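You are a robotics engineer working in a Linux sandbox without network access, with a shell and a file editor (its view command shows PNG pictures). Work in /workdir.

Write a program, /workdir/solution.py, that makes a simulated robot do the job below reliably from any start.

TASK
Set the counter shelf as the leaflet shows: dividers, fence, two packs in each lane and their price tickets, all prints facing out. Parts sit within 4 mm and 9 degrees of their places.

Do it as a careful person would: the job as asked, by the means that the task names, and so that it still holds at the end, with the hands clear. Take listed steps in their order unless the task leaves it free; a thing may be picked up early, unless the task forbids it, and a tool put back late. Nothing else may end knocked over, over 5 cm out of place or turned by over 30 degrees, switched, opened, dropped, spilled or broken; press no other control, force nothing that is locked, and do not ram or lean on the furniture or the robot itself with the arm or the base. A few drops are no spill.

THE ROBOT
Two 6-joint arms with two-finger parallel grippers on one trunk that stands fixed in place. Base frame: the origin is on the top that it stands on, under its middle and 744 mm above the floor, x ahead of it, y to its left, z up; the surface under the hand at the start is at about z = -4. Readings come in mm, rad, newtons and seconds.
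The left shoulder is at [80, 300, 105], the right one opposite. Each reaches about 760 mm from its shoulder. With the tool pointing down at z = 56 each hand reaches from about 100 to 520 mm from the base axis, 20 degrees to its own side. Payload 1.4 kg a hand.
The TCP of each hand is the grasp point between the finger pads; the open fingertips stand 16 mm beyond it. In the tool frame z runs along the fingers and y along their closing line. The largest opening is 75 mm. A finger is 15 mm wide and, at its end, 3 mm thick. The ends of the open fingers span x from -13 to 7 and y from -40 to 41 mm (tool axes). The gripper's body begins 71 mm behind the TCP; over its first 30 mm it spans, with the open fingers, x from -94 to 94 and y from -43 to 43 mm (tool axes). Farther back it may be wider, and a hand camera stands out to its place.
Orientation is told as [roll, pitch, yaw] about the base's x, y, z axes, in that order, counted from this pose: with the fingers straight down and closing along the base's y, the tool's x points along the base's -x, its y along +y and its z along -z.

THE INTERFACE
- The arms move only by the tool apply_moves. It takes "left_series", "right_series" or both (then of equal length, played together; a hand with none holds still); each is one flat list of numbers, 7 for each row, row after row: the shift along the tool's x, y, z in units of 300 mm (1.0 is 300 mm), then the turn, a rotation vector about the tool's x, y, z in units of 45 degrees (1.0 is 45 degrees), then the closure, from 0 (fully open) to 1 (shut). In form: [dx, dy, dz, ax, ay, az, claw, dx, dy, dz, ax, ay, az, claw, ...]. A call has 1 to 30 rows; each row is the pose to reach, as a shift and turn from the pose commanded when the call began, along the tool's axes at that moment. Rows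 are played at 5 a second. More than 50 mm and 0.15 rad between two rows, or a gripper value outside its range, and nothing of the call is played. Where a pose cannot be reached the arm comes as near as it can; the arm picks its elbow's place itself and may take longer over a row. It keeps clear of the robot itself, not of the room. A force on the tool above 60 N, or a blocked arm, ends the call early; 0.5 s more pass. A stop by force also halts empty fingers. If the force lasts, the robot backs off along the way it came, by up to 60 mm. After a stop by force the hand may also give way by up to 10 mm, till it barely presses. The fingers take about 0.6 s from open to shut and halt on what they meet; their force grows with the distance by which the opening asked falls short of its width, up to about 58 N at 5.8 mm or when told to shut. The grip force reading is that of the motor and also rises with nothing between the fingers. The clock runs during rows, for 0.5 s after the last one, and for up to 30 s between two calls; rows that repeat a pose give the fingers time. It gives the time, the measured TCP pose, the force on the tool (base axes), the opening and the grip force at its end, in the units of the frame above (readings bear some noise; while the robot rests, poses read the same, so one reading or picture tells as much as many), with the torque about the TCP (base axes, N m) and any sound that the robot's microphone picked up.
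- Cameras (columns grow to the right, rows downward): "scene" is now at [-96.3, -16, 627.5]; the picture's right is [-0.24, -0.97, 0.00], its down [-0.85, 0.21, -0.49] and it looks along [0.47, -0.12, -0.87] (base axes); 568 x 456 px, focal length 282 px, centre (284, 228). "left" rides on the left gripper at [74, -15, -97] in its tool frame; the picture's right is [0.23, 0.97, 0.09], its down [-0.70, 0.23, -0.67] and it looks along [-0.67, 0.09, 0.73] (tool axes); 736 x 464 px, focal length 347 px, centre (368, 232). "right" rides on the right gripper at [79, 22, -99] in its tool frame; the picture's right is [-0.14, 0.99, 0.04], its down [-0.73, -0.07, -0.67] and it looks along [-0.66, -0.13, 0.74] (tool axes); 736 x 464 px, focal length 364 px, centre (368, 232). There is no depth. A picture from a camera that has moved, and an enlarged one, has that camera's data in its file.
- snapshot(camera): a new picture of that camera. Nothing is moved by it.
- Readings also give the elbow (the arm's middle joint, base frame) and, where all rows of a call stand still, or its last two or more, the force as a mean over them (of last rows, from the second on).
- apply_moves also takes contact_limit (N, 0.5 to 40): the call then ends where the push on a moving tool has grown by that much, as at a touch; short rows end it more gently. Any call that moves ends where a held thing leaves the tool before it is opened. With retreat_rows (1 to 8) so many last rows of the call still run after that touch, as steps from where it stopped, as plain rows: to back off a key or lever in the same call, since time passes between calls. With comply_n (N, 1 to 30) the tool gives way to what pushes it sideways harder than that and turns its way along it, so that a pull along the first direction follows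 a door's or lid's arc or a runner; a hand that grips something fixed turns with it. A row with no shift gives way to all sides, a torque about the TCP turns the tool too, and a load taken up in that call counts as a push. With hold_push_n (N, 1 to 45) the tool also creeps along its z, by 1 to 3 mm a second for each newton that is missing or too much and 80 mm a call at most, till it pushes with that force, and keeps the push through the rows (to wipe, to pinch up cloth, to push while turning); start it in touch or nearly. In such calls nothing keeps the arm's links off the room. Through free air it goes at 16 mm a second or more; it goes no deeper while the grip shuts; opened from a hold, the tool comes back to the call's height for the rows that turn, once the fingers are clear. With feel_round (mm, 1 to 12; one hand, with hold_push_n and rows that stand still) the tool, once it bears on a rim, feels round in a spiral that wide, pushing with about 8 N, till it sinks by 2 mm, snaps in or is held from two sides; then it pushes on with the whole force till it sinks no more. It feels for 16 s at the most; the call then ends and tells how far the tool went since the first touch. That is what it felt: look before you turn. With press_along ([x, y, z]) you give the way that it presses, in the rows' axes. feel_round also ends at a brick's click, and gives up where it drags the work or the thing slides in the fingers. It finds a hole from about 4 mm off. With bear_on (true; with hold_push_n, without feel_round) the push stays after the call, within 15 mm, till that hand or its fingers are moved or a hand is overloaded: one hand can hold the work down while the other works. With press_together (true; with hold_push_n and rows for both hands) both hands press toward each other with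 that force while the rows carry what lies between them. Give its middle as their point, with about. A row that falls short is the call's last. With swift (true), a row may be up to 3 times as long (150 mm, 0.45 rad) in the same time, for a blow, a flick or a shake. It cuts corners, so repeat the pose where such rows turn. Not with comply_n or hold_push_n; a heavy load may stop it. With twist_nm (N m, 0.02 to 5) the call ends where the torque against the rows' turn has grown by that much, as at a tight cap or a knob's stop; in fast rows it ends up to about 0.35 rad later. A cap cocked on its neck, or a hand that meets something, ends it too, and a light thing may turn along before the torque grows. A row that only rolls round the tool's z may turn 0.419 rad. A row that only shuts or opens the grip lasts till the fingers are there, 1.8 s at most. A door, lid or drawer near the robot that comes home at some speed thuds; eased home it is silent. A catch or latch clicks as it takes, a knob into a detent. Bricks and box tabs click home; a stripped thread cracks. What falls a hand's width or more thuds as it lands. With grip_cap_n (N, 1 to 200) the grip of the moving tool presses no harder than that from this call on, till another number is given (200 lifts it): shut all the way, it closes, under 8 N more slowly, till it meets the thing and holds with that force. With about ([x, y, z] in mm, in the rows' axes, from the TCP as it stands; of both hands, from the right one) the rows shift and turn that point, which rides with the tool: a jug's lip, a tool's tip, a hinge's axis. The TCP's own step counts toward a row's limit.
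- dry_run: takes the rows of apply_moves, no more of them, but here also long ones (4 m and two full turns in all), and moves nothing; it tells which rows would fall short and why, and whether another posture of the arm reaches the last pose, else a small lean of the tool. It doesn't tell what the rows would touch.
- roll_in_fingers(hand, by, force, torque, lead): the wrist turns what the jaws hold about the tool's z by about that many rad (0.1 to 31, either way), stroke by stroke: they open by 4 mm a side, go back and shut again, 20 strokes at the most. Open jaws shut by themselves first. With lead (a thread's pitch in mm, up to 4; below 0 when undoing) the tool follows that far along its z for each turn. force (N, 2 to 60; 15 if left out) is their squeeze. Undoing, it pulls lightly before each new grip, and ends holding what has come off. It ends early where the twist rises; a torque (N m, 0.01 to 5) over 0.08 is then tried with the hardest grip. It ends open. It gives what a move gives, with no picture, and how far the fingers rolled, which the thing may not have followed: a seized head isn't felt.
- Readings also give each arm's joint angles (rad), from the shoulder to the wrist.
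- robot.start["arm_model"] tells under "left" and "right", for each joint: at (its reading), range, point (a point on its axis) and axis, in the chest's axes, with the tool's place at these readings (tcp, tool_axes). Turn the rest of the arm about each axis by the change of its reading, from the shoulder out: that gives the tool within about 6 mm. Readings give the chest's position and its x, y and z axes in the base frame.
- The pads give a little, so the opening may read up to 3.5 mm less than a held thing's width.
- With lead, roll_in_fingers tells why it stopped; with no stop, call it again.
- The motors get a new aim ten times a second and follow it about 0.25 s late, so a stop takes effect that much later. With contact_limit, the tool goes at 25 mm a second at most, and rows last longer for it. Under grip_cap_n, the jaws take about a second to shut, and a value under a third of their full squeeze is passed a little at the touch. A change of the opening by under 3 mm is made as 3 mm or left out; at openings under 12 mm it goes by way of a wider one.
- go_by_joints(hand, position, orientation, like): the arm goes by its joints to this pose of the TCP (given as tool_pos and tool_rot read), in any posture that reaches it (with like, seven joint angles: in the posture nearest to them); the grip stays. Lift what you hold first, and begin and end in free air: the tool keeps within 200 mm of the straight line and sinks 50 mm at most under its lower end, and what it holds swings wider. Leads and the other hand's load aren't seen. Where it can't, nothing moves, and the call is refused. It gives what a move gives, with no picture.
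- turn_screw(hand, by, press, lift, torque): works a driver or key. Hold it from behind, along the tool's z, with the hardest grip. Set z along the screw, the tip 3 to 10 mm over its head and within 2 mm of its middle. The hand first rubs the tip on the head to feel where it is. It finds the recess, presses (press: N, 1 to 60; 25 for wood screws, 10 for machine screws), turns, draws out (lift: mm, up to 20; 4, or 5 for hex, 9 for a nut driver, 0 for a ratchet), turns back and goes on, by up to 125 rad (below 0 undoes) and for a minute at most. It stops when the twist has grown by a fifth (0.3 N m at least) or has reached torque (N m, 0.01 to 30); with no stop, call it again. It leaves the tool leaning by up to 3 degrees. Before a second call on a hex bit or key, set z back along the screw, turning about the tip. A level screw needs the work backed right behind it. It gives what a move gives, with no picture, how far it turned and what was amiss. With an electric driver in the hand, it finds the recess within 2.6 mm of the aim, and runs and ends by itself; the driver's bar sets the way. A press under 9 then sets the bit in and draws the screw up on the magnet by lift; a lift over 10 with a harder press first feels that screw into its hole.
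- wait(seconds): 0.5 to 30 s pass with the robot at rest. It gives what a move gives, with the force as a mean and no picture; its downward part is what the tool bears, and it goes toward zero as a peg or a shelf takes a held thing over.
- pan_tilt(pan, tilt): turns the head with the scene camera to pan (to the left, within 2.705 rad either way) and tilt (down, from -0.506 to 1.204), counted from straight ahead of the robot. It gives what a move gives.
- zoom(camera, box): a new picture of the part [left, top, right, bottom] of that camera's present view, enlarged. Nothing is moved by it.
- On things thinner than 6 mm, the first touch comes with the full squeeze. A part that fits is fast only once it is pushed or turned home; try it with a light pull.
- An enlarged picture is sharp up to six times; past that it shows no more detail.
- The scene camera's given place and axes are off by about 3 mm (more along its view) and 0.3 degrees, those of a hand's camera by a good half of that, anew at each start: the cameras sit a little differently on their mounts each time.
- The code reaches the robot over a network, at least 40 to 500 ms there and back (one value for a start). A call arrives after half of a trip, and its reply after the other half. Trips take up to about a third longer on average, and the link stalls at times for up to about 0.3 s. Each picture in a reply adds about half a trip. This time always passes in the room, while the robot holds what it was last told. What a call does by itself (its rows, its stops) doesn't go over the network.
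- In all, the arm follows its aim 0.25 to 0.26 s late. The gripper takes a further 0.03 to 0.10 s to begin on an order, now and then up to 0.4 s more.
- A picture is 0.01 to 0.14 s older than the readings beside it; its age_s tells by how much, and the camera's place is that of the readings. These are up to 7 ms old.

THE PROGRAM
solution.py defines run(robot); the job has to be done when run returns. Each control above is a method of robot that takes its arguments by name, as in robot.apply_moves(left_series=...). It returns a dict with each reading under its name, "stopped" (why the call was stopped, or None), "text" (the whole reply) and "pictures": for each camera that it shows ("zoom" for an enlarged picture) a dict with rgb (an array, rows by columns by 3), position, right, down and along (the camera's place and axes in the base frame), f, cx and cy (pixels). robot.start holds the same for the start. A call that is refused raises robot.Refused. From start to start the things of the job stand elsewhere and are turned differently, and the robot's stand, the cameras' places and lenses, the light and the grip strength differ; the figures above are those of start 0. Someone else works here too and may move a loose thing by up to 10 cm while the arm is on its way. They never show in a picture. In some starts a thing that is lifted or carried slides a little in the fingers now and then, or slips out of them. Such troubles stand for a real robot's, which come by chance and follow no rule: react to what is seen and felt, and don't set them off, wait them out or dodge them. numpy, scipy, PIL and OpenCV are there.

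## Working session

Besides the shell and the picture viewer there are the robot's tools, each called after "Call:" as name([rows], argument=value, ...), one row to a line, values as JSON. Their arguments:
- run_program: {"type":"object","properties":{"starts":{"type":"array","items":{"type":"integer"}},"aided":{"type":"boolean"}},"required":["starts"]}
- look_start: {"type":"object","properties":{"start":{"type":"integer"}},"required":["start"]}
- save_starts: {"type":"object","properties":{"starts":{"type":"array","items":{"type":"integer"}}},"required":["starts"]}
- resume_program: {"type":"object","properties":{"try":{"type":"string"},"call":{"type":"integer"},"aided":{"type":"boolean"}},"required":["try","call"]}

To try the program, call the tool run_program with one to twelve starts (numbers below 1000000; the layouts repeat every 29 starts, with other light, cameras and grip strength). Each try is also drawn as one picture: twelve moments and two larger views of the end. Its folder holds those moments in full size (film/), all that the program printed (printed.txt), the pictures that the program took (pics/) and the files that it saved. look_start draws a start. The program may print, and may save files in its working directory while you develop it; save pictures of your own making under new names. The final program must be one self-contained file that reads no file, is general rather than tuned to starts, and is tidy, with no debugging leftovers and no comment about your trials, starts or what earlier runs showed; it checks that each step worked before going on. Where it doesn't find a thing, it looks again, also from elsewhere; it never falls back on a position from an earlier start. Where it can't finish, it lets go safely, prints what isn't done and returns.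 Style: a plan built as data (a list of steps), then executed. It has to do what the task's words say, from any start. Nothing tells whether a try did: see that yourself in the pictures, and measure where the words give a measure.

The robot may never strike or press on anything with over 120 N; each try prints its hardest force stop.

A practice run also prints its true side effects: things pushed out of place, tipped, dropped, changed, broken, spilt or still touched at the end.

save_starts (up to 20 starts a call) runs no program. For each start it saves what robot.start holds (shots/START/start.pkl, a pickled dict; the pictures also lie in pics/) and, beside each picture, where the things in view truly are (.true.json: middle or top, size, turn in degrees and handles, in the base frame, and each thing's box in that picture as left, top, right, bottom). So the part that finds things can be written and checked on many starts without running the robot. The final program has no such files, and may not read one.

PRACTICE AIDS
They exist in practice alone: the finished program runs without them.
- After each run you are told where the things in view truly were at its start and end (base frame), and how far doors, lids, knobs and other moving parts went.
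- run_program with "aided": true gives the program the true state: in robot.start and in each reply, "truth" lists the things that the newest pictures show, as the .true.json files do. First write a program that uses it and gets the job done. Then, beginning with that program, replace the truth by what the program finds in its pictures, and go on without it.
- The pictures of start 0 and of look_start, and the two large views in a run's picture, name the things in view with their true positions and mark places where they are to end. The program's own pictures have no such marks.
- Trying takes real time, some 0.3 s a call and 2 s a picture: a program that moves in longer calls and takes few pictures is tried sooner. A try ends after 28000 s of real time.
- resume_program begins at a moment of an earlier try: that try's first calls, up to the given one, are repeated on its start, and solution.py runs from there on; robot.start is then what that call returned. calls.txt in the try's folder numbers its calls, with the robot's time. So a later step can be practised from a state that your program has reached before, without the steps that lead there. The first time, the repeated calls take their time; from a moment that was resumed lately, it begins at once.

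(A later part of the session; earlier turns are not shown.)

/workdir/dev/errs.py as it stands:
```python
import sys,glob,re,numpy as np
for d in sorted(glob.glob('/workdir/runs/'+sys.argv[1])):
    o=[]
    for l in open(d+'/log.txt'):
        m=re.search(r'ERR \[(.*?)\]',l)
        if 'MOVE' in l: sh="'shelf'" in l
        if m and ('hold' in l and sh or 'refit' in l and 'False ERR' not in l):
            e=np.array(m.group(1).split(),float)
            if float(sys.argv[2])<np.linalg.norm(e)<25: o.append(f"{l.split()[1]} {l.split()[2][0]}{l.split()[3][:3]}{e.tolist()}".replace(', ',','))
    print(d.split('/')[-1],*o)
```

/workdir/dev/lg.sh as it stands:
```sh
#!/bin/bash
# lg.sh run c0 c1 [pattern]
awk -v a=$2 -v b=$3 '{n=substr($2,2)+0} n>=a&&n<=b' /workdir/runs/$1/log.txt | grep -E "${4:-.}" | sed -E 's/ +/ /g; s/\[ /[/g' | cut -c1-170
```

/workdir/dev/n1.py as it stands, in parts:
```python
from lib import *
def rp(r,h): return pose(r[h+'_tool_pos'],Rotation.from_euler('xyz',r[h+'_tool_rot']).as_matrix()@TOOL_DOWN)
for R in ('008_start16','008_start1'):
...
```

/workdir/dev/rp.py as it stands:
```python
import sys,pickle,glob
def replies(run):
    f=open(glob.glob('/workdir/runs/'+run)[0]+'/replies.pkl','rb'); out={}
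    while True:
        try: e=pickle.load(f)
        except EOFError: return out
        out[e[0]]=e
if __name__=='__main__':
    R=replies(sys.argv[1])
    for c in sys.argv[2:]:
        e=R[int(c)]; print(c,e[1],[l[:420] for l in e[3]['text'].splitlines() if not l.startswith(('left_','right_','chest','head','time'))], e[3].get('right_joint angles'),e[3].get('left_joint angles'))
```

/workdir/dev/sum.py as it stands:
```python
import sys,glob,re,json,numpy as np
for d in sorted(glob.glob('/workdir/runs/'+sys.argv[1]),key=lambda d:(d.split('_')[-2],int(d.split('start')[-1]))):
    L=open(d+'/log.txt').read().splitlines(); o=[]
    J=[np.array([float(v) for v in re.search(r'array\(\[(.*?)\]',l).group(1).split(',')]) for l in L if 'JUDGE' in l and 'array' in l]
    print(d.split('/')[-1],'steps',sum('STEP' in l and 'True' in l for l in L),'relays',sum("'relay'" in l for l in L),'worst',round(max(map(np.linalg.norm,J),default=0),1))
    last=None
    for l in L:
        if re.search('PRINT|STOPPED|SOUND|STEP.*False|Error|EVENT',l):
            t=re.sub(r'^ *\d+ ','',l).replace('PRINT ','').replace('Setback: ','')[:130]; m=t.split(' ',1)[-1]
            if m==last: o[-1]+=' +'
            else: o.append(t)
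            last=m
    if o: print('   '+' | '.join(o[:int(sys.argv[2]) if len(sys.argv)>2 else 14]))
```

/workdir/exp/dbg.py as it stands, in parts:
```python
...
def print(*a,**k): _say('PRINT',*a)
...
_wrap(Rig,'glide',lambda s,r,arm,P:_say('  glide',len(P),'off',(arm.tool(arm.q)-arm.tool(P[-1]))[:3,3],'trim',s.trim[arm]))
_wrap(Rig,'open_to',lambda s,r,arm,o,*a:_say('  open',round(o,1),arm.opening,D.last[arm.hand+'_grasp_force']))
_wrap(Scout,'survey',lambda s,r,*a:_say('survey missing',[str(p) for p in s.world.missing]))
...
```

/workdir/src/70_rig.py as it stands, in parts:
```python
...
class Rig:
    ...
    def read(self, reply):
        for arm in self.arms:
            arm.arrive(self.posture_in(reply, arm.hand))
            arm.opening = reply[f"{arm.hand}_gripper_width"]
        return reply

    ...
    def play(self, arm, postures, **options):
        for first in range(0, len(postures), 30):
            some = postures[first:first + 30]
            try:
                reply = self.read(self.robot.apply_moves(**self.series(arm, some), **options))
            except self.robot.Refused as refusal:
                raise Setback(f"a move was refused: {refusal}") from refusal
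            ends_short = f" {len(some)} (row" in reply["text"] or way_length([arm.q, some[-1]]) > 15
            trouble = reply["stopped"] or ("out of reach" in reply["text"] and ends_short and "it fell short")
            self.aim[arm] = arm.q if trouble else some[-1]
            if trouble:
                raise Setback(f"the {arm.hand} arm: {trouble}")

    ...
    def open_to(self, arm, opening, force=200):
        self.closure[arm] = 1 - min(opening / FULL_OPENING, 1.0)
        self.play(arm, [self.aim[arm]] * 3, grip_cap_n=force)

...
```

Call:
run_program(starts=[29,30,35,37,40,41,42,44,46,47,48,53], aided=true)

```text
start 29: the program ran to its end; ended at 3603 s after 3298 calls; force stops 0; side effects: none; picture: runs/032_start29/film.png
truly, at the start (base frame, mm): counter shelf middle [297.0, -155.0, 56.0], turned 176.0 degrees; shelf divider middle [192.0, 202.0, 23.0], turned -93.0 degrees; shelf divider middle [203.0, 166.0, 23.0], turned -94.0 degrees; shelf divider middle [196.0, 133.0, 23.0], turned -89.0 degrees; front fence middle [140.0, -96.0, 17.0], turned -94.0 degrees; tape pack middle [251.0, -270.0, 33.0], turned 116.0 degrees; tape pack middle [66.0, 111.0, 33.0], turned 29.0 degrees; crayon box middle [-25.0, -228.0, 40.0], turned 33.0 degrees; crayon box middle [410.0, -415.0, 40.0], turned 101.0 degrees; yellow price ticket middle [147.0, -311.0, 17.0], turned -98.0 degrees; chalk box middle [231.0, 269.0, 36.0], turned -44.0 degrees; chalk box middle [66.0, -142.0, 36.0], turned 41.0 degrees; glue stick pack middle [293.0, 123.0, 38.0], turned 116.0 degrees; glue stick pack middle [198.0, -506.0, 38.0], turned 161.0 degrees; orange price ticket middle [176.0, -322.0, 17.0], turned 86.0 degrees; tester sign middle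 [433.0, 383.0, 53.0], turned -94.0 degrees
truly, at the end (base frame, mm): counter shelf middle [297.0, -155.0, 56.0], turned 176.0 degrees; shelf divider middle [232.0, -173.0, 33.0], turned 176.0 degrees; shelf divider middle [295.0, -177.0, 33.0], turned 176.0 degrees; shelf divider middle [359.0, -180.0, 33.0], turned 176.0 degrees; front fence middle [299.0, -129.0, 27.0], turned 176.0 degrees; tape pack middle [390.0, -203.0, 48.0], turned 176.0 degrees; tape pack middle [393.0, -161.0, 48.0], turned 177.0 degrees; red price ticket middle [396.0, -106.0, 27.0], turned 176.0 degrees; crayon box middle [383.0, -405.0, 14.0], turned -31.0 degrees; crayon box middle [326.0, -198.0, 55.0], turned 176.0 degrees; yellow price ticket middle [147.0, -311.0, 17.0], turned -98.0 degrees; chalk box middle [262.0, -194.0, 51.0], turned 176.0 degrees; chalk box middle [266.0, -154.0, 51.0], turned 176.0 degrees; blue price ticket middle [268.0, -98.0, 27.0], turned 176.0 degrees; glue stick pack middle [202.0, -150.0, 53.0], turned 176.0 degrees; glue stick pack middle [199.0, -192.0, 53.0], turned 176.0 degrees
cpu 294 calls 3294
judge 14 ['yellow pack ([0.1, 40.4, 0.9], 0.0, 0)', 'yellow ticket ([170.8, 221.7, -9.1], 86.0, 0)']

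start 30: the program ran to its end; ended at 1584 s after 2060 calls; force stops 0; side effects: none; picture: runs/032_start30/film.png
truly, at the start (base frame, mm): counter shelf middle [345.0, -63.0, 66.0], turned 129.0 degrees; shelf divider middle [191.0, 231.0, 30.0], turned -84.0 degrees; shelf divider middle [205.0, 202.0, 30.0], turned -87.0 degrees; shelf divider middle [202.0, 162.0, 30.0], turned -91.0 degrees; front fence middle [189.0, -67.0, 24.0], turned -84.0 degrees; tape pack middle [243.0, -467.0, 40.0], turned -40.0 degrees; tape pack middle [346.0, -390.0, 40.0], turned 125.0 degrees; red price ticket middle [267.0, -279.0, 24.0], turned 96.0 degrees; crayon box middle [260.0, 356.0, 48.0], turned -76.0 degrees; crayon box middle [393.0, 164.0, 48.0], turned -61.0 degrees; yellow price ticket middle [229.0, -277.0, 24.0], turned -70.0 degrees; chalk box middle [456.0, -416.0, 44.0], turned 70.0 degrees; chalk box middle [295.0, 192.0, 44.0], turned 162.0 degrees; blue price ticket middle [256.0, -372.0, 24.0], turned 98.0 degrees; glue stick pack middle [410.0, 266.0, 46.0], turned 112.0 degrees; glue stick pack middle [484.0, -248.0, 46.0], turned -80.0 degrees
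truly, at the end (base frame, mm): counter shelf middle [345.0, -63.0, 66.0], turned 129.0 degrees; shelf divider middle [328.0, -78.0, 40.0], turned 129.0 degrees; shelf divider middle [372.0, -132.0, 40.0], turned 129.0 degrees; front fence middle [368.0, -44.0, 34.0], turned -51.0 degrees; tape pack middle [411.0, -145.0, 56.0], turned 129.0 degrees; tape pack middle [376.0, -173.0, 56.0], turned 129.0 degrees; red price ticket middle [459.0, -106.0, 34.0], turned 129.0 degrees; crayon box middle [332.0, -119.0, 65.0], turned 129.0 degrees; crayon box middle [367.0, -92.0, 65.0], turned 129.0 degrees; yellow price ticket middle [415.0, -53.0, 34.0], turned 129.0 degrees; chalk box middle [323.0, -36.0, 61.0], turned 129.0 degrees; chalk box middle [289.0, -65.0, 61.0], turned 129.0 degrees; blue price ticket middle [371.0, 3.0, 34.0], turned 129.0 degrees; glue stick pack middle [244.0, -10.0, 63.0], turned 129.0 degrees; glue stick pack middle [279.0, 18.0, 63.0], turned 129.0 degrees; orange price ticket middle [327.0, 56.0, 34.0], turned 129.0 degrees
cpu 102 calls 2056
judge 15 ['orange ticket None']

start 35: the program ran to its end; ended at 2251 s after 1638 calls; force stops 0; side effects: none; picture: runs/032_start35/film.png
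truly, at the start (base frame, mm): counter shelf middle [301.0, -35.0, 63.0], turned -97.0 degrees; shelf divider middle [250.0, 266.0, 28.0], turned -97.0 degrees; shelf divider middle [232.0, 240.0, 28.0], turned -86.0 degrees; shelf divider middle [249.0, 184.0, 28.0], turned -97.0 degrees; front fence middle [181.0, -24.0, 22.0], turned -97.0 degrees; tape pack middle [3.0, -126.0, 38.0], turned -103.0 degrees; tape pack middle [332.0, -415.0, 38.0], turned 94.0 degrees; red price ticket middle [174.0, -324.0, 22.0], turned 77.0 degrees; crayon box middle [502.0, 265.0, 46.0], turned 57.0 degrees; crayon box middle [417.0, -41.0, 46.0], turned 92.0 degrees; yellow price ticket middle [175.0, -237.0, 22.0], turned -103.0 degrees; chalk box middle [380.0, 265.0, 42.0], turned -121.0 degrees; chalk box middle [355.0, 152.0, 42.0], turned 150.0 degrees; blue price ticket middle [201.0, -328.0, 22.0], turned 83.0 degrees; glue stick pack middle [412.0, -162.0, 44.0], turned -140.0 degrees; glue stick pack middle [313.0, -256.0, 44.0], turned -128.0 degrees
truly, at the end (base frame, mm): counter shelf middle [301.0, -35.0, 63.0], turned -97.0 degrees; shelf divider middle [315.0, -106.0, 38.0], turned -97.0 degrees; shelf divider middle [321.0, -38.0, 38.0], turned -97.0 degrees; shelf divider middle [332.0, 30.0, 38.0], turned -97.0 degrees; front fence middle [273.0, -31.0, 32.0], turned -97.0 degrees; tape pack middle [314.0, 67.0, 54.0], turned -97.0 degrees; tape pack middle [358.0, 62.0, 54.0], turned -97.0 degrees; red price ticket middle [255.0, 75.0, 32.0], turned -98.0 degrees; crayon box middle [349.0, -6.0, 62.0], turned -98.0 degrees; crayon box middle [307.0, -2.0, 62.0], turned -98.0 degrees; yellow price ticket middle [246.0, 7.0, 32.0], turned -97.0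 degrees; chalk box middle [340.0, -75.0, 58.0], turned -99.0 degrees; chalk box middle [298.0, -70.0, 58.0], turned -98.0 degrees; blue price ticket middle [238.0, -61.0, 32.0], turned -97.0 degrees; glue stick pack middle [289.0, -137.0, 60.0], turned -97.0 degrees; glue stick pack middle [331.0, -143.0, 60.0], turned -97.0 degrees
cpu 98 calls 1634
judge 15 ['orange ticket None']

start 37: the program ran to its end; ended at 1992 s after 1768 calls; force stops 0; side effects: none; picture: runs/032_start37/film.png
truly, at the start (base frame, mm): counter shelf middle [343.0, 172.0, 52.0], turned -107.0 degrees; shelf divider middle [202.0, 457.0, 20.0], turned -85.0 degrees; shelf divider middle [215.0, 420.0, 20.0], turned -85.0 degrees; shelf divider middle [225.0, 373.0, 20.0], turned -77.0 degrees; front fence middle [205.0, 175.0, 14.0], turned -82.0 degrees; tape pack middle [437.0, -210.0, 29.0], turned -38.0 degrees; tape pack middle [433.0, 6.0, 29.0], turned 49.0 degrees; red price ticket middle [269.0, -62.0, 14.0], turned -83.0 degrees; crayon box middle [367.0, 517.0, 36.0], turned 19.0 degrees; crayon box middle [134.0, -148.0, 36.0], turned -140.0 degrees; yellow price ticket middle [236.0, -61.0, 14.0], turned -100.0 degrees; chalk box middle [295.0, 419.0, 33.0], turned -129.0 degrees; chalk box middle [227.0, 540.0, 33.0], turned 123.0 degrees; blue price ticket middle [222.0, -138.0, 14.0], turned 92.0 degrees; glue stick pack middle [74.0, 461.0, 35.0], turned -45.0 degrees; glue stick pack middle [142.0, -53.0, 35.0], turned -177.0 degrees
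truly, at the end (base frame, mm): counter shelf middle [343.0, 172.0, 52.0], turned -107.0 degrees; shelf divider middle [382.0, 227.0, 29.0], turned -107.0 degrees; shelf divider middle [363.0, 166.0, 29.0], turned -108.0 degrees; shelf divider middle [345.0, 105.0, 29.0], turned -107.0 degrees; front fence middle [318.0, 180.0, 23.0], turned -107.0 degrees; tape pack middle [372.0, 264.0, 44.0], turned -107.0 degrees; tape pack middle [410.0, 251.0, 44.0], turned -107.0 degrees; red price ticket middle [319.0, 280.0, 23.0], turned -107.0 degrees; crayon box middle [392.0, 191.0, 51.0], turned -107.0 degrees; crayon box middle [354.0, 204.0, 51.0], turned -108.0 degrees; yellow price ticket middle [300.0, 219.0, 23.0], turned -107.0 degrees; chalk box middle [373.0, 130.0, 48.0], turned -107.0 degrees; chalk box middle [334.0, 142.0, 48.0], turned -107.0 degrees; blue price ticket middle [280.0, 158.0, 23.0], turned -107.0 degrees; glue stick pack middle [314.0, 81.0, 50.0], turned -108.0 degrees; glue stick pack middle [353.0, 69.0, 50.0], turned -108.0 degrees
cpu 110 calls 1764
judge 16 []

start 40: the program ran to its end; ended at 2152 s after 1663 calls; force stops 0; side effects: none; picture: runs/032_start40/film.png
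truly, at the start (base frame, mm): counter shelf middle [317.0, -259.0, 60.0], turned -85.0 degrees; shelf divider middle [207.0, 25.0, 24.0], turned -70.0 degrees; shelf divider middle [228.0, -14.0, 24.0], turned -89.0 degrees; shelf divider middle [220.0, -79.0, 24.0], turned -83.0 degrees; front fence middle [216.0, -283.0, 18.0], turned -85.0 degrees; tape pack middle [479.0, -406.0, 34.0], turned -49.0 degrees; tape pack middle [444.0, -265.0, 34.0], turned 116.0 degrees; red price ticket middle [252.0, -499.0, 18.0], turned 96.0 degrees; crayon box middle [169.0, -395.0, 43.0], turned 81.0 degrees; crayon box middle [144.0, -550.0, 43.0], turned -96.0 degrees; yellow price ticket middle [268.0, -571.0, 18.0], turned 94.0 degrees; chalk box middle [409.0, -29.0, 38.0], turned 179.0 degrees; chalk box middle [453.0, 73.0, 38.0], turned 29.0 degrees; blue price ticket middle [299.0, -589.0, 18.0], turned 96.0 degrees; glue stick pack middle [129.0, -133.0, 41.0], turned 160.0 degrees; orange price ticket middle [290.0, -496.0, 18.0], turned 95.0 degrees
truly, at the end (base frame, mm): counter shelf middle [317.0, -259.0, 60.0], turned -85.0 degrees; shelf divider middle [341.0, -257.0, 34.0], turned -85.0 degrees; shelf divider middle [334.0, -187.0, 34.0], turned -85.0 degrees; shelf divider middle [345.0, -327.0, 34.0], turned -86.0 degrees; front fence middle [288.0, -261.0, 28.0], turned -85.0 degrees; tape pack middle [352.0, -150.0, 51.0], turned -86.0 degrees; tape pack middle [309.0, -154.0, 51.0], turned -86.0 degrees; red price ticket middle [249.0, -159.0, 28.0], turned -86.0 degrees; crayon box middle [316.0, -225.0, 59.0], turned -85.0 degrees; crayon box middle [359.0, -222.0, 59.0], turned -85.0 degrees; yellow price ticket middle [254.0, -229.0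, 28.0], turned -85.0 degrees; chalk box middle [364.0, -290.0, 55.0], turned -85.0 degrees; chalk box middle [320.0, -295.0, 55.0], turned -84.0 degrees; blue price ticket middle [260.0, -299.0, 28.0], turned -86.0 degrees; glue stick pack middle [371.0, -360.0, 57.0], turned -86.0 degrees; glue stick pack middle [327.0, -363.0, 57.0], turned -86.0 degrees
cpu 111 calls 1659
judge 15 ['orange ticket None']

start 41: the program ran to its end; ended at 2327 s after 1889 calls; force stops 0; side effects: none; picture: runs/032_start41/film.png
truly, at the start (base frame, mm): counter shelf middle [323.0, -107.0, 58.0], turned -91.0 degrees; shelf divider middle [250.0, 170.0, 25.0], turned -91.0 degrees; shelf divider middle [240.0, 122.0, 25.0], turned -88.0 degrees; shelf divider middle [234.0, 98.0, 25.0], turned -93.0 degrees; front fence middle [223.0, -135.0, 19.0], turned -88.0 degrees; tape pack middle [465.0, -126.0, 34.0], turned 100.0 degrees; tape pack middle [251.0, 260.0, 34.0], turned -110.0 degrees; red price ticket middle [238.0, -360.0, 19.0], turned -86.0 degrees; crayon box middle [350.0, -521.0, 42.0], turned -37.0 degrees; crayon box middle [504.0, 121.0, 42.0], turned -150.0 degrees; yellow price ticket middle [275.0, -354.0, 19.0], turned -88.0 degrees; chalk box middle [396.0, -371.0, 38.0], turned 28.0 degrees; chalk box middle [117.0, -104.0, 38.0], turned 13.0 degrees; glue stick pack middle [489.0, -488.0, 40.0], turned -68.0 degrees; glue stick pack middle [456.0, 182.0, 40.0], turned 79.0 degrees; tester sign middle [451.0, 375.0, 53.0], turned -88.0 degrees
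truly, at the end (base frame, mm): counter shelf middle [323.0, -107.0, 58.0], turned -91.0 degrees; shelf divider middle [343.0, -172.0, 34.0], turned -91.0 degrees; shelf divider middle [344.0, -108.0, 34.0], turned -91.0 degrees; shelf divider middle [346.0, -43.0, 34.0], turned -91.0 degrees; front fence middle [297.0, -107.0, 28.0], turned -91.0 degrees; tape pack middle [516.0, -142.0, 35.0], turned 84.0 degrees; tape pack middle [364.0, -11.0, 49.0], turned -92.0 degrees; red price ticket middle [269.0, -10.0, 28.0], turned -91.0 degrees; crayon box middle [365.0, -75.0, 57.0], turned -91.0 degrees; crayon box middle [324.0, -75.0, 57.0], turned -91.0 degrees; yellow price ticket middle [268.0, -74.0, 28.0], turned -91.0 degrees; chalk box middle [324.0, -139.0, 53.0], turned -91.0 degrees; chalk box middle [363.0, -140.0, 53.0], turned -91.0 degrees; blue price ticket middle [267.0, -138.0, 28.0], turned -91.0 degrees; glue stick pack middle [363.0, -205.0, 55.0], turned -90.0 degrees; glue stick pack middle [320.0, -204.0, 55.0], turned -92.0 degrees
cpu 202 calls 1885
judge 14 ['red pack ([0.1, 38.8, 0.8], -1.0, 0)', 'orange ticket None']

start 42: the program ran to its end; ended at 1574 s after 1232 calls; force stops 0; side effects: none; picture: runs/032_start42/film.png
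truly, at the start (base frame, mm): counter shelf middle [396.0, -159.0, 57.0], turned 1.0 degrees; shelf divider middle [260.0, 44.0, 24.0], turned -88.0 degrees; shelf divider middle [261.0, 7.0, 24.0], turned -88.0 degrees; shelf divider middle [264.0, -20.0, 24.0], turned -86.0 degrees; front fence middle [235.0, -249.0, 18.0], turned -88.0 degrees; tape pack middle [98.0, -12.0, 33.0], turned -86.0 degrees; tape pack middle [413.0, -285.0, 33.0], turned -9.0 degrees; crayon box middle [93.0, -100.0, 41.0], turned -6.0 degrees; crayon box middle [457.0, -24.0, 41.0], turned -144.0 degrees; yellow price ticket middle [277.0, -544.0, 18.0], turned 100.0 degrees; chalk box middle [387.0, 63.0, 37.0], turned 74.0 degrees; chalk box middle [256.0, -642.0, 37.0], turned -171.0 degrees; blue price ticket middle [252.0, -547.0, 18.0], turned -88.0 degrees; glue stick pack middle [397.0, -383.0, 39.0], turned -143.0 degrees; glue stick pack middle [339.0, -312.0, 39.0], turned 121.0 degrees; orange price ticket middle [304.0, -477.0, 18.0], turned -95.0 degrees
truly, at the end (base frame, mm): counter shelf middle [396.0, -159.0, 57.0], turned 1.0 degrees; shelf divider middle [460.0, -136.0, 33.0], turned 1.0 degrees; front fence middle [396.0, -185.0, 27.0], turned 1.0 degrees; tape pack middle [301.0, -160.0, 48.0], turned 1.0 degrees; tape pack middle [299.0, -120.0, 48.0], turned 1.0 degrees; red price ticket middle [301.0, -216.0, 27.0], turned 1.0 degrees; crayon box middle [363.0, -118.0, 56.0], turned 1.0 degrees; crayon box middle [365.0, -157.0, 56.0], turned 1.0 degrees; yellow price ticket middle [365.0, -215.0, 27.0], turned 1.0 degrees; chalk box middle [429.0, -157.0, 52.0], turned 1.0 degrees; chalk box middle [427.0, -117.0, 52.0], turned 3.0 degrees; blue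 price ticket middle [429.0, -213.0, 27.0], turned 1.0 degrees; glue stick pack middle [492.0, -117.0, 54.0], turned 1.0 degrees; glue stick pack middle [493.0, -156.0, 54.0], turned 1.0 degrees; orange price ticket middle [493.0, -212.0, 27.0], turned 1.0 degrees
cpu 106 calls 1228
judge 15 ['orange ticket None']

start 44: the program ran to its end; ended at 1673 s after 2128 calls; force stops 0; side effects: none; picture: runs/032_start44/film.png
truly, at the start (base frame, mm): counter shelf middle [385.0, -19.0, 59.0], turned -97.0 degrees; shelf divider middle [298.0, 268.0, 24.0], turned -98.0 degrees; shelf divider middle [286.0, 240.0, 24.0], turned -94.0 degrees; shelf divider middle [287.0, 209.0, 24.0], turned -98.0 degrees; front fence middle [220.0, -19.0, 18.0], turned -98.0 degrees; tape pack middle [123.0, -75.0, 34.0], turned -16.0 degrees; tape pack middle [549.0, -383.0, 34.0], turned 22.0 degrees; red price ticket middle [208.0, -238.0, 18.0], turned -109.0 degrees; crayon box middle [163.0, 5.0, 42.0], turned 10.0 degrees; crayon box middle [486.0, 191.0, 42.0], turned 143.0 degrees; yellow price ticket middle [240.0, -313.0, 18.0], turned -97.0 degrees; chalk box middle [165.0, 330.0, 38.0], turned -76.0 degrees; chalk box middle [501.0, 287.0, 38.0], turned 89.0 degrees; blue price ticket middle [203.0, -318.0, 18.0], turned 79.0 degrees; glue stick pack middle [365.0, 299.0, 40.0], turned -136.0 degrees; glue stick pack middle [416.0, -321.0, 40.0], turned 166.0 degrees
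truly, at the end (base frame, mm): counter shelf middle [385.0, -19.0, 59.0], turned -97.0 degrees; shelf divider middle [398.0, -90.0, 34.0], turned -97.0 degrees; shelf divider middle [407.0, -22.0, 34.0], turned -97.0 degrees; shelf divider middle [415.0, 46.0, 34.0], turned -97.0 degrees; front fence middle [356.0, -16.0, 28.0], turned -97.0 degrees; tape pack middle [440.0, 77.0, 50.0], turned -97.0 degrees; tape pack middle [398.0, 82.0, 50.0], turned -97.0 degrees; red price ticket middle [339.0, 90.0, 28.0], turned -97.0 degrees; crayon box middle [432.0, 9.0, 58.0], turned -98.0 degrees; crayon box middle [389.0, 15.0, 58.0], turned -97.0 degrees; yellow price ticket middle [330.0, 22.0, 28.0], turned -97.0 degrees; chalk box middle [381.0, -54.0, 54.0], turned -97.0 degrees; chalk box middle [423.0, -59.0, 54.0], turned -97.0 degrees; blue price ticket middle [322.0, -46.0, 28.0], turned -97.0 degrees; glue stick pack middle [372.0, -121.0, 56.0], turned -97.0 degrees; glue stick pack middle [415.0, -127.0, 56.0], turned -98.0 degrees
cpu 95 calls 2124
judge 15 ['orange ticket None']

start 46: the program ran to its end; ended at 1268 s after 1090 calls; force stops 0; side effects: none; picture: runs/032_start46/film.png
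truly, at the start (base frame, mm): counter shelf middle [368.0, -316.0, 62.0], turned -86.0 degrees; shelf divider middle [264.0, -36.0, 28.0], turned -81.0 degrees; shelf divider middle [269.0, -71.0, 28.0], turned -84.0 degrees; shelf divider middle [258.0, -107.0, 28.0], turned -85.0 degrees; front fence middle [244.0, -342.0, 22.0], turned -87.0 degrees; tape pack middle [361.0, -126.0, 37.0], turned 53.0 degrees; tape pack middle [497.0, 56.0, 37.0], turned 121.0 degrees; red price ticket middle [308.0, -574.0, 22.0], turned -89.0 degrees; crayon box middle [146.0, -393.0, 45.0], turned -147.0 degrees; crayon box middle [460.0, -111.0, 45.0], turned -156.0 degrees; yellow price ticket middle [280.0, -641.0, 22.0], turned 89.0 degrees; chalk box middle [418.0, -562.0, 41.0], turned -23.0 degrees; chalk box middle [98.0, -651.0, 41.0], turned -130.0 degrees; blue price ticket middle [311.0, -638.0, 22.0], turned -87.0 degrees; glue stick pack middle [397.0, -631.0, 43.0], turned 139.0 degrees; glue stick pack middle [160.0, -531.0, 43.0], turned 78.0 degrees
truly, at the end (base frame, mm): counter shelf middle [368.0, -316.0, 62.0], turned -86.0 degrees; shelf divider middle [385.0, -249.0, 37.0], turned -87.0 degrees; shelf divider middle [391.0, -315.0, 37.0], turned -87.0 degrees; shelf divider middle [395.0, -381.0, 37.0], turned -87.0 degrees; front fence middle [341.0, -317.0, 32.0], turned -87.0 degrees; tape pack middle [403.0, -215.0, 53.0], turned -87.0 degrees; tape pack middle [364.0, -217.0, 53.0], turned -87.0 degrees; red price ticket middle [305.0, -221.0, 32.0], turned -87.0 degrees; crayon box middle [367.0, -283.0, 61.0], turned -86.0 degrees; crayon box middle [409.0, -281.0, 61.0], turned -88.0 degrees; yellow price ticket middle [309.0, -287.0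, 32.0], turned -87.0 degrees; chalk box middle [371.0, -350.0, 57.0], turned -86.0 degrees; chalk box middle [414.0, -346.0, 57.0], turned -87.0 degrees; blue price ticket middle [313.0, -353.0, 32.0], turned -87.0 degrees; glue stick pack middle [416.0, -411.0, 59.0], turned -88.0 degrees; glue stick pack middle [376.0, -415.0, 59.0], turned -85.0 degrees
cpu 101 calls 1086
judge 15 ['orange ticket None']

start 47: the program ran to its end; ended at 2884 s after 2404 calls; force stops 0; side effects: none; picture: runs/032_start47/film.png
truly, at the start (base frame, mm): counter shelf middle [321.0, 141.0, 61.0], turned -90.0 degrees; shelf divider middle [255.0, 440.0, 26.0], turned -91.0 degrees; shelf divider middle [272.0, 401.0, 26.0], turned -90.0 degrees; shelf divider middle [252.0, 374.0, 26.0], turned -97.0 degrees; front fence middle [218.0, 146.0, 20.0], turned -91.0 degrees; tape pack middle [110.0, 70.0, 36.0], turned -53.0 degrees; tape pack middle [486.0, 446.0, 36.0], turned 87.0 degrees; red price ticket middle [232.0, -82.0, 20.0], turned -90.0 degrees; crayon box middle [321.0, -278.0, 44.0], turned -161.0 degrees; yellow price ticket middle [221.0, -155.0, 20.0], turned -91.0 degrees; chalk box middle [126.0, -161.0, 40.0], turned -52.0 degrees; chalk box middle [423.0, -95.0, 40.0], turned 81.0 degrees; blue price ticket middle [251.0, -150.0, 20.0], turned 102.0 degrees; glue stick pack middle [460.0, 275.0, 42.0], turned -105.0 degrees; glue stick pack middle [462.0, 86.0, 42.0], turned -28.0 degrees; orange price ticket middle [269.0, -91.0, 20.0], turned 89.0 degrees
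truly, at the end (base frame, mm): counter shelf middle [321.0, 141.0, 61.0], turned -90.0 degrees; shelf divider middle [344.0, 209.0, 36.0], turned -90.0 degrees; shelf divider middle [344.0, 141.0, 36.0], turned -90.0 degrees; shelf divider middle [343.0, 72.0, 36.0], turned -90.0 degrees; front fence middle [293.0, 141.0, 30.0], turned -90.0 degrees; tape pack middle [321.0, 244.0, 52.0], turned -90.0 degrees; tape pack middle [364.0, 242.0, 52.0], turned -90.0 degrees; red price ticket middle [245.0, -83.0, 5.0], turned -91.0 degrees; crayon box middle [322.0, 174.0, 60.0], turned -90.0 degrees; crayon box middle [366.0, 174.0, 60.0], turned -89.0 degrees; yellow price ticket middle [262.0, 175.0, 30.0], turned -90.0 degrees; chalk box middle [322.0, 107.0, 56.0], turned -90.0 degrees; chalk box middle [365.0, 108.0, 56.0], turned -90.0 degrees; blue price ticket middle [262.0, 107.0, 30.0], turned -89.0 degrees; glue stick pack middle [364.0, 39.0, 58.0], turned -89.0 degrees; glue stick pack middle [321.0, 39.0, 58.0], turned -90.0 degrees
cpu 162 calls 2400
judge 14 ['red ticket ([326.5, -16.6, -24.1], -1.0, 90)', 'orange ticket None']

start 48: the program ran to its end; ended at 4438 s after 3034 calls; force stops 0; side effects: none; picture: runs/032_start48/film.png
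truly, at the start (base frame, mm): counter shelf middle [342.0, -230.0, 65.0], turned -78.0 degrees; shelf divider middle [223.0, 85.0, 27.0], turned -78.0 degrees; shelf divider middle [229.0, 29.0, 27.0], turned -84.0 degrees; shelf divider middle [238.0, -1.0, 27.0], turned -88.0 degrees; front fence middle [228.0, -228.0, 21.0], turned -84.0 degrees; tape pack middle [172.0, -470.0, 38.0], turned -24.0 degrees; tape pack middle [165.0, 125.0, 38.0], turned -89.0 degrees; red price ticket middle [268.0, -442.0, 21.0], turned -75.0 degrees; crayon box middle [398.0, -431.0, 47.0], turned 155.0 degrees; crayon box middle [240.0, -600.0, 47.0], turned -97.0 degrees; yellow price ticket middle [312.0, -519.0, 21.0], turned -85.0 degrees; chalk box middle [424.0, 63.0, 42.0], turned -145.0 degrees; chalk box middle [365.0, 20.0, 42.0], turned -61.0 degrees; blue price ticket middle [304.0, -438.0, 21.0], turned -84.0 degrees; glue stick pack middle [438.0, -160.0, 44.0], turned -47.0 degrees; glue stick pack middle [142.0, -553.0, 44.0], turned 47.0 degrees
truly, at the end (base frame, mm): counter shelf middle [342.0, -230.0, 65.0], turned -78.0 degrees; shelf divider middle [366.0, -225.0, 38.0], turned -77.0 degrees; shelf divider middle [229.0, 29.0, 27.0], turned -84.0 degrees; shelf divider middle [350.0, -154.0, 38.0], turned -78.0 degrees; front fence middle [312.0, -238.0, 31.0], turned 102.0 degrees; tape pack middle [318.0, -122.0, 55.0], turned -78.0 degrees; tape pack middle [364.0, -113.0, 55.0], turned -78.0 degrees; red price ticket middle [256.0, -136.0, 31.0], turned -78.0 degrees; crayon box middle [333.0, -195.0, 64.0], turned -78.0 degrees; crayon box middle [379.0, -185.0, 64.0], turned -78.0 degrees; yellow price ticket middle [312.0, -519.0, 21.0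], turned -85.0 degrees; chalk box middle [395.0, -256.0, 59.0], turned -77.0 degrees; chalk box middle [341.0, 51.0, 16.0], turned -60.0 degrees; blue price ticket middle [287.0, -279.0, 31.0], turned -78.0 degrees; glue stick pack middle [365.0, -338.0, 62.0], turned -78.0 degrees; glue stick pack middle [413.0, -326.0, 62.0], turned -78.0 degrees
cpu 431 calls 3030
judge 12 ['divider ([-73.2, 1.4, 0.8], 1.0, 0)', 'blue pack ([-0.2, 45.9, 0.3], 1.0, 0)']

start 53: the program ran to its end; ended at 1683 s after 1015 calls; force stops 0; side effects: none; picture: runs/032_start53/film.png
truly, at the start (base frame, mm): counter shelf middle [326.0, -68.0, 64.0], turned -96.0 degrees; shelf divider middle [298.0, 243.0, 27.0], turned -98.0 degrees; shelf divider middle [288.0, 214.0, 27.0], turned -87.0 degrees; shelf divider middle [285.0, 177.0, 27.0], turned -103.0 degrees; front fence middle [222.0, -47.0, 21.0], turned -98.0 degrees; tape pack middle [143.0, -435.0, 38.0], turned -50.0 degrees; tape pack middle [459.0, 225.0, 38.0], turned -107.0 degrees; red price ticket middle [222.0, -353.0, 21.0], turned -104.0 degrees; crayon box middle [494.0, -454.0, 46.0], turned 101.0 degrees; crayon box middle [541.0, 240.0, 46.0], turned -95.0 degrees; yellow price ticket middle [246.0, -270.0, 21.0], turned -98.0 degrees; chalk box middle [463.0, 51.0, 42.0], turned 117.0 degrees; chalk box middle [399.0, -286.0, 42.0], turned -79.0 degrees; glue stick pack middle [471.0, -159.0, 44.0], turned -70.0 degrees; glue stick pack middle [382.0, 268.0, 44.0], turned -109.0 degrees; orange price ticket middle [215.0, -255.0, 21.0], turned -92.0 degrees
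truly, at the end (base frame, mm): counter shelf middle [326.0, -68.0, 64.0], turned -96.0 degrees; shelf divider middle [349.0, -71.0, 38.0], turned -97.0 degrees; shelf divider middle [341.0, -142.0, 38.0], turned -97.0 degrees; shelf divider middle [356.0, 1.0, 38.0], turned -96.0 degrees; front fence middle [296.0, -64.0, 31.0], turned -96.0 degrees; tape pack middle [338.0, 39.0, 55.0], turned -97.0 degrees; tape pack middle [387.0, 35.0, 55.0], turned -96.0 degrees; red price ticket middle [277.0, 47.0, 31.0], turned -97.0 degrees; crayon box middle [330.0, -32.0, 63.0], turned -97.0 degrees; crayon box middle [376.0, -37.0, 63.0], turned -97.0 degrees; yellow price ticket middle [269.0, -24.0, 31.0], turned -97.0 degrees; chalk box middle [322.0, -104.0, 59.0], turned -97.0 degrees; chalk box middle [368.0, -110.0, 59.0], turned -96.0 degrees; blue price ticket middle [260.0, -97.0, 31.0], turned -97.0 degrees; glue stick pack middle [315.0, -175.0, 61.0], turned -96.0 degrees; glue stick pack middle [360.0, -182.0, 61.0], turned -96.0 degrees
cpu 102 calls 1011
judge 14 ['red pack ([-0.6, 3.7, 0.6], 0.0, 0)', 'orange ticket None']
```

```bash
cd /workdir; python dev/sum.py '032*' 12; python dev/errs.py '032*' 2.6
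```

```text
032_start29 steps 14 relays 4 worst 280.0
   c1410 STOPPED stopped in row 23 (right hand): the held thing left the tool; the commanded pose is now the measured one | c1410 the right arm: stopped in row 23 (right hand): the held thing left the tool; the commanded pose is now the measured one. | c1410 The yellow pack has slipped out of the fingers. | c1470 no yellow pack is to be seen. + + + | c1650 STEP pack yellow False | c1712 no yellow pack is to be seen. + + + + | c1954 STEP pack yellow False | c2015 no yellow pack is to be seen. + + + + | c2257 STEP pack yellow False | c2458 the fingers missed the yellow ticket. | c2536 the yellow ticket is not where it was. + | c2711 the fingers missed the yellow ticket.
032_start30 steps 16 relays 3 worst 1.9
   c2056 The shelf is set as the leaflet shows.
032_start35 steps 16 relays 4 worst 1.7
   c1634 The shelf is set as the leaflet shows.
032_start37 steps 16 relays 5 worst 2.2
   c1764 The shelf is set as the leaflet shows.
032_start40 steps 16 relays 5 worst 2.4
   c1659 The shelf is set as the leaflet shows.
032_start41 steps 15 relays 5 worst 38.8
   c623 STOPPED stopped in row 6 (right hand): the held thing left the tool; the commanded pose is now the measured one | c623 the right arm: stopped in row 6 (right hand): the held thing left the tool; the commanded pose is now the measured one. | c623 The red pack has slipped out of the fingers. | c681 the red pack is not where it was. | c743 no red pack is to be seen. + | c853 the red pack is not where it was. | c855 STEP pack red False | c1199 no red pack is to be seen. + + + | c1448 the red pack is not where it was. | c1450 STEP pack red False | c1514 no red pack is to be seen. + + + + | c1756 STEP pack red False
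032_start42 steps 16 relays 2 worst 2.8
   c555 something holds the right arm back. + | c1228 The shelf is set as the leaflet shows.
032_start44 steps 16 relays 4 worst 1.6
   c1770 the hand's camera doesn't find the shelf. | c2124 The shelf is set as the leaflet shows.
032_start46 steps 16 relays 2 worst 2.5
   c428 something holds the right arm back. | c1086 The shelf is set as the leaflet shows.
032_start47 steps 15 relays 6 worst 327.8
   c1086 STOPPED stopped in row 4 (right hand): the held thing left the tool; the commanded pose is now the measured one | c1086 the right arm: stopped in row 4 (right hand): the held thing left the tool; the commanded pose is now the measured one. | c1086 The blue pack has slipped out of the fingers. | c1577 something holds the left arm back. | c1587 the red ticket is not where it was. + | c1701 no red ticket is to be seen. + | c1766 STEP ticket red False | c1962 the red ticket is not where it was. + + + + | c2126 STEP ticket red False | c2193 the red ticket is not where it was. + + + + | c2394 STEP ticket red False | c2400 Not done: red ticket (tickets).
032_start48 steps 13 relays 3 worst 314.3
   c446 STOPPED stopped in row 8 (left hand): the held thing left the tool; the commanded pose is now the measured one | c446 the left arm: stopped in row 8 (left hand): the held thing left the tool; the commanded pose is now the measured one. | c446 The blue pack has slipped out of the fingers. | c505 no way is found to bring the divider to its place. + + + | c519 STEP divider None False | c527 no way is found to bring the divider to its place. + + + + | c545 STEP divider None False | c553 no way is found to bring the divider to its place. + + + + | c571 STEP divider None False | c883 the orange pack is not where it was. + | c1295 no blue pack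 is to be seen. + + + + | c1540 STEP pack blue False
032_start53 steps 16 relays 4 worst 3.8
   c541 the red pack doesn't go into its place. | c656 something holds the right arm back. + | c1011 Not done: red pack (back row).
032_start29
032_start30 c1106 hdiv[1.3,0.1,2.4]
032_start35
032_start37
032_start40
032_start41
032_start42
032_start44
032_start46 c132 hdiv[-1.0,-1.0,5.0] c135 hdiv[-0.3,-0.9,4.9]
032_start47
032_start48 c185 hdiv[-1.7,-1.5,3.6] c188 hdiv[-0.8,-1.8,3.5] c195 hdiv[-0.6,-1.0,2.6] c683 hpac[0.2,-3.3,-1.2] c1562 hpac[1.6,2.9,-1.1] c1565 hpac[2.3,2.6,-1.3] c1574 hpac[1.9,3.2,-1.6] c1583 hpac[2.5,3.3,-2.0] c1592 hpac[1.9,3.5,-2.0] c1601 hpac[1.6,2.4,-1.4] c1604 hpac[1.7,2.6,-1.6] c1965 hpac[-1.8,1.9,-0.5]
032_start53 c753 hpac[1.0,2.0,-1.7]
```

```bash
cd /workdir && cat > dev/drops.py <<'EOF'
from rp import *
import json,numpy as np
for d in sorted(glob.glob('/workdir/runs/'+sys.argv[1])):
    try: R=replies(d.split('/')[-1])
    except Exception: continue
    n=0
    for c,e in R.items():
        if e[1]=='apply_moves' and e[2].get('grip_cap_n',200)<200: g=e; n+=1
        if 'left the tool' in (e[3].get('stopped') or ''):
            h='left' if 'left hand' in e[3]['stopped'] else 'right'
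            print(d.split('/')[-1],c,'grasp#',n,'dt',round(e[3]['time']-g[3]['time'],1),'t',e[3]['time'],g[3][h+'_tool_pos'],'->',e[3][h+'_tool_pos'],e[3][h+'_tool_rot'],'w',g[3][h+'_gripper_width'],e[3][h+'_gripper_width'],'F',g[3][h+'_grasp_force'],[l for l in e[3]['text'].splitlines() if 'sound' in l or 'thud' in l])
EOF
python dev/drops.py '0[23]*'; cat dev/tt.py; python dev/tt.py 032_start29 crayon 1400 1480 | tail -4;  python dev/tt.py 032_start41 tape 600 700 | tail; python dev/tt.py 032_start47 chalk 1070 1150 | tail -4; python dev/tt.py 032_start48 chalk 430 520 | tail -4
```

```text
026_start3 356 grasp# 8 dt 7.3 t 614.6 [49.2, -488.4, 82.1] -> [83.4, -480.3, 141.9] [0.073, -0.443, -2.986] w 53.1 24.2 F 11.3 []
032_start29 1410 grasp# 14 dt 25.9 t 1322.4 [-33.3, -212.2, 75.1] -> [308.9, -448.8, 106.7] [-0.033, 0.356, 1.08] w 48.5 25.8 F 15.9 []
032_start41 623 grasp# 10 dt 8.0 t 700.3 [466.6, -126.5, 65.8] -> [437.6, -145.0, 274.3] [-0.47, 0.002, 1.728] w 35.0 0.3 F 12.4 []
032_start47 1086 grasp# 12 dt 7.5 t 1217.7 [125.0, -156.8, 71.5] -> [171.6, -131.6, 141.5] [0.007, 0.153, 0.693] w 52.2 37.4 F 15.3 []
032_start48 446 grasp# 4 dt 8.7 t 379.1 [348.6, 20.4, 80.5] -> [360.6, 67.7, 205.9] [0.255, -0.176, -1.99] w 55.8 27.5 F 17.4 []
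import json,sys,glob,math
import numpy as np
d=glob.glob('/workdir/runs/'+sys.argv[1])[0]; name=sys.argv[2]; a,b=(int(x) for x in sys.argv[3:5]) if len(sys.argv)>3 else (0,9999)
last=None; S=None
for l in open(d+'/truth.txt'):
    n,j=l.split(' ',1); t=json.loads(j); t=t['things'] if isinstance(t,dict) else t
    for x in t:
        if x['name']=='counter shelf': S=x
    o=[]
    for x in t:
        if name in x['name'] and 'centre' in x:
            y=math.radians(S['yaw']); v=np.array(x['centre'])-S['centre']; c,s=math.cos(y),math.sin(y)
            l=(round(c*v[0]+s*v[1],1),round(-s*v[0]+c*v[1],1),x['centre'][2]-S['foot_top_z'][0])
            o.append((x['centre'],x['yaw'],x['tilt']) if abs(l[0])>150 or abs(l[1])>80 or 'counter' in name else ('sh',*map(float,l),(x['yaw']-S['yaw']+180)%360-180,x['tilt'],x['foot_top_z']))
    if o and o!=last and a<=int(n)<=b: print(n,*[x for x in o if not last or x not in last]); last=o
1406 ([-25.0, -227.0, 73.0], 33.0, 0)
1408 ([-60.0, -93.0, 693.0], 31.0, 157)
1409 ([371.0, -413.0, 624.0], -154.0, 123)
1410 ([383.0, -405.0, 14.0], -31.0, 90)
600 ([465.0, -126.0, 34.0], 100.0, 0) ('sh', -96.7, 39.3, 52.0, -1.0, 0, [12.0, 86.0])
619 ([464.0, -126.0, 34.0], 100.0, 0)
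620 ([464.0, -127.0, 48.0], 99.0, 0)
621 ([466.0, -125.0, 57.0], 99.0, 1)
623 ([509.0, -142.0, 37.0], 82.0, 40)
679 ([516.0, -142.0, 35.0], 84.0, 50)
1070 ([126.0, -161.0, 40.0], -52.0, 0) ('sh', 33.0, 44.0, 59.0, 0.0, 0, [13.0, 99.0])
1083 ([128.0, -158.0, 56.0], -52.0, 0)
1084 ([126.0, -161.0, 61.0], -52.0, 0)
1086 ([139.0, -147.0, 40.0], -51.0, 0)
442 ([364.0, 21.0, 42.0], -61.0, 0)
443 ([364.0, 20.0, 59.0], -61.0, 0)
444 ([365.0, 20.0, 64.0], -61.0, 0)
446 ([424.0, 64.0, 42.0], -146.0, 0) ([341.0, 51.0, 16.0], -60.0, 90)
```

```bash
cd /workdir && dev/lg.sh 032_start47 1555 1590 | cut -c1-150; echo; dev/lg.sh 032_start42 530 600 'MOVE|PRINT|glide|open' | head -12;  echo; dev/lg.sh 032_start46 400 430 'MOVE|PRINT|glide|open|hold' | tail -5; echo; dev/lg.sh 032_start53 630 690 'MOVE|PRINT|glide|open|hold' | head -16
```

```text
 1826 c1556 locate l True s0.71/1183 [0.2 0.3 -0.4 -0. -0. -0.1]
 1826 c1556 shelf l True #261 s0.68/293 [0. -0. -0. 0. -0. 0.]
 1826 c1556 refit yellow pack True #262 s0.86/201 [-0.2 -0.6 0. 0. 0. -0.4] front 21.2 [-33.7 0.3 63.5 -0. 0. -0.4] ERR [-0.5 -0.7 -0.1] t0
 1826 c1556 STEP pack yellow True
 1831 c1558 locate l True s0.77/1318 [-0.5 0.8 0.4 0.3 0.1 0.3]
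 1831 c1558 shelf l True #263 s0.72/744 [0. 0.4 -0.1 0.1 0. 0.1]
 1838 c1561 refit divider True #264 s0.92/77 [0.1 0. 0. -0. -0. 0. ] front 0.0 [68.9 21.9 38.6 -0.1 -0.2 -90. ] ERR [-0.5 -0.2 -1. ] t0
 1838 c1561 refit divider True #265 s0.82/39 [-0.2 -0.1 0. 0. 0. 0. ] front 0.0 [-68.8 22.1 39.3 -0. -0. 90.2] ERR [-0.4 -1. -0.2] t0
 1838 c1561 refit divider True #266 s0.90/43 [0. -0. 0. 0. 0. 0.] front 0.0 [0.1 21.9 39.3 -0. -0. 90.2] ERR [0.1 -1.3 -0.2] t0
 1838 c1561 refit fence True #267 s0.90/264 [-0.1 -0.1 -0.1 0.1 -0. -0. ] front 0.0 [0.1 -28.7 33.1 0.1 -0. 179.9] ERR [0.1 -0.6 -0.4] t0
 1838 c1561 refit red pack True #268 s0.86/149 [-0. 0. -0. -0. -0. 0.3] front 14.4 [-101.9 42.9 55.4 0.1 -0. 0.1] ERR [-0.4 -0.4 -0.3] t0
 1838 c1561 refit orange pack True #269 s0.82/114 [-0.2 -0.1 -0. 0. -0. 0.1] front 4.7 [103.1 42.4 61.4 0.1 -0. 0.7] ERR [0.5 -0.9 -0.2] t0
 1838 c1561 refit yellow pack True #270 s0.94/174 [0.1 -0. -0. -0. -0. 0.2] front 18.5 [-33.6 44.6 63.5 0.1 -0. 0.8] ERR [-0.5 -0.7 -0.2] t0
 1838 c1561 refit blue pack True #271 s0.89/157 [-0.4 0. -0. -0. -0. -0. ] front 20.4 [33.3 43.3 59.4 0.1 0. -0.2] ERR [0.1 -0.9 -0.2] t0
 1838 c1561 refit red pack True #272 s0.86/230 [-0.2 0.3 -0. -0. 0. -0.1] front 10.1 [-103.8 -0.1 55.4 0. -0. 0.2] ERR [-0.2 -0.1 -0.2] t0
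 1838 c1561 refit orange pack True #273 s0.93/171 [-0.4 -0.1 -0. 0. -0. -0.1] front 12.0 [102.6 -1.2 61.5 0.1 0. -0.1] ERR [0. -1.2 -0.2] t0
 1838 c1561 refit yellow pack True #274 s0.96/175 [-0.3 -0.1 -0. 0. -0. -0.2] front 23.7 [-33.6 0. 63.5 0. 0. -0.6] ERR [-0.4 -1. -0.2] t0
 1838 c1561 refit blue pack True #275 s0.88/166 [-0.1 -0.1 -0. -0. -0. 0.1] front 19.1 [34.1 0.4 59.5 0. -0.1 0.3] ERR [-0.1 -0.6 -0.2] t0
 1838 c1563 MOVE red ticket ('left', 'shelf', 0.9, [240.0, -81.0], [269.0, 247.0], 'z', [0.17, 0.0, -0.98], 'y', [0.0, 1.0, 0.0])
 1849 c1566 open 11.0 11.1 0.1
 1849 c1567 locate l True s0.74/222 [-1.7 -1.3 0.3 0. 0.1 -0.1]
 1849 c1567 refit red ticket True #277 s0.81/81 [-0.6 -0.3 0.1 0. 0. -0.7] front 1.5 False ERR [-0.1 -1.8 -0.2] t0
 1853 c1568 glide 4 off [-5.2 1. -5.8] trim [3.4 3.9 0.3]
 1853 c1569 locate l True s0.68/177 [0.6 -0.9 -1. -0. 0. -0. ]
 1853 c1569 refit red ticket True #278 s0.78/77 [0.6 0.6 -0.2 0. -0. 0.1] front 1.5 False ERR [-0.7 -1.3 -0.3] t0
 1857 c1570 glide 3 off [-4. -0.1 -2.8] trim [5. 3.7 1.6]
 1857 c1571 locate l True s0.79/188 [0.8 0.1 0.2 -0. -0. 0.1]
 1857 c1571 refit red ticket True #279 s0.73/87 [0.5 -0. -0. -0. -0. 0.1] front 1.5 False ERR [-0.7 -0.8 -0.4] t0
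 1860 c1572 glide 2 off [-2.3 -0.4 -0.9] trim [5. 3.7 2.1]
 1860 c1573 locate l True s0.72/187 [1.2 1.2 0.9 0. -0. 0.1]
 1860 c1573 refit red ticket True #280 s0.78/88 [0.8 0.1 -0. -0. -0. 0.1] front 1.5 False ERR [-0.8 0.1 -0.4] t0
 1864 c1574 glide 6 off [2.7 -4.2 13.1] trim [5. 3.8 2.1]
 1864 c1575 locate l True s0.70/223 [-2. -0.1 -0.3 0. 0. -0. ]
 1864 c1575 refit red ticket False #281 s0.58/67 [-1.5 0.4 -0.2 0. 0. -0.2] front 1.5 False ERR [-0.8 -5.9 -0.4] t19
 1864 c1576 refit red ticket True #282 s0.56/140 [-1.4 0.5 -0.1 -0. 0. -0.2] front 1.5 False ERR [-1.3 -6.4 -0.5] t19
 1869 c1577 glide 4 off [14.6 -4.9 3.4] trim [3.4 5. -1. ]
 1869 c1577 PRINT Setback: something holds the left arm back.
 1874 c1578 glide 12 off [-5.4 5. -11.6] trim [3.4 5. -1. ]
 1880 c1582 MOVE red ticket ('left', 'shelf', 1.3, [240.0, -80.0], [269.0, 247.0], 'z', [0.47, 0.0, -0.88], 'y', [0.0, 1.0, 0.0])
 1887 c1585 open 11.8 11.1 0.2
 1887 c1586 locate l True s0.64/382 [-1.5 -1.3 0.4 0. 0.1 -0.2]
 1887 c1586 refit red ticket False #284 s0.59/99 [-11.6 -1.7 0.4 0. -0. -0.3] front 1.5 False ERR [-2.3 -14.3 14.5] t90
 1887 c1587 refit red ticket False #285 s0.44/198 [-1.8 1. 1.5 0. 0. 0.6] front 1.5 False ERR [-2.3 -14.3 14.5] t90
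 1887 c1587 PRINT Setback: the red ticket is not where it was.

 692 c549 MOVE yellow pack ('right', 'shelf', 2.6, [459.0, -21.0], [365.0, -116.0], 'z', [0.0, 0.17, -0.98], 'y', [1.0, 0.0, 0.0])
 720 c553 open 66.7 66.6 0.0
 724 c555 glide 5 off [8.2 7.6 3.1] trim [-0.5 -0.2 0.3]
 724 c555 PRINT Setback: something holds the right arm back.
 729 c556 glide 15 off [10.9 9.4 2. ] trim [-0.5 -0.2 0.3]

 487 c423 MOVE orange pack ('right', 'shelf', 2.9, [400.0, -645.0], [424.0, -421.0], 'z', [0.0, 0.47, -0.88], 'y', [-1.0, -0.0, -0.0])
 494 c426 open 69.0 69.4 0.1
 498 c428 glide 6 off [14.8 -10.6 4. ] trim [1.5 -0.3 0.3]
 498 c428 PRINT Setback: something holds the right arm back.
 503 c429 glide 15 off [13.7 -10.9 2.4] trim [1.5 -0.3 0.3]

 1072 c630 glide 15 off [-0.1 -1.6 -1.6] trim [-0.4 -0.6 0.3]
 1117 c646 MOVE blue pack ('right', 'relay', 3.9, [465.0, 58.0], [368.0, -480.0], 'z', [0.57, 0.0, -0.82], 'y', [0.0, 1.0, 0.0])
 1124 c649 open 50.7 51.0 0.1
 1128 c651 glide 5 off [-0.8 -1.6 -1.3] trim [-0.4 -0.6 0.3]
 1131 c654 glide 2 off [-0.4 -0.7 1.8] trim [-0.1 0.2 0.4]
 1135 c656 glide 8 off [11.3 7.4 22.1] trim [-0. 0.4 0.3]
 1135 c656 PRINT Setback: something holds the right arm back.
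 1141 c657 glide 15 off [0.7 -0.1 2. ] trim [-0. 0.4 0.3]
 1150 c663 MOVE blue pack ('right', 'relay', 4.1, [465.0, 58.0], [320.0, -512.0], 'z', [0.34, 0.0, -0.94], 'y', [-0.0, -1.0, -0.0])
 1160 c666 open 51.8 51.0 0.3
 1164 c668 glide 6 off [-1.1 0.9 1.3] trim [-0. 0.4 0.3]
 1168 c670 glide 8 off [-1. 0. -3.8] trim [0.3 0.2 0.2]
 1171 c672 glide 3 off [2.7 2.9 8.5] trim [0.6 0.2 0.6]
 1175 c674 glide 4 off [-3.4 -1.5 -7.2] trim [-1. -1.7 -0.6]
 1177 c676 open 0 41.6 14.0
 1181 c677 glide 6 off [13.9 6.7 8.2] trim [1.2 -1. 1.2]
```

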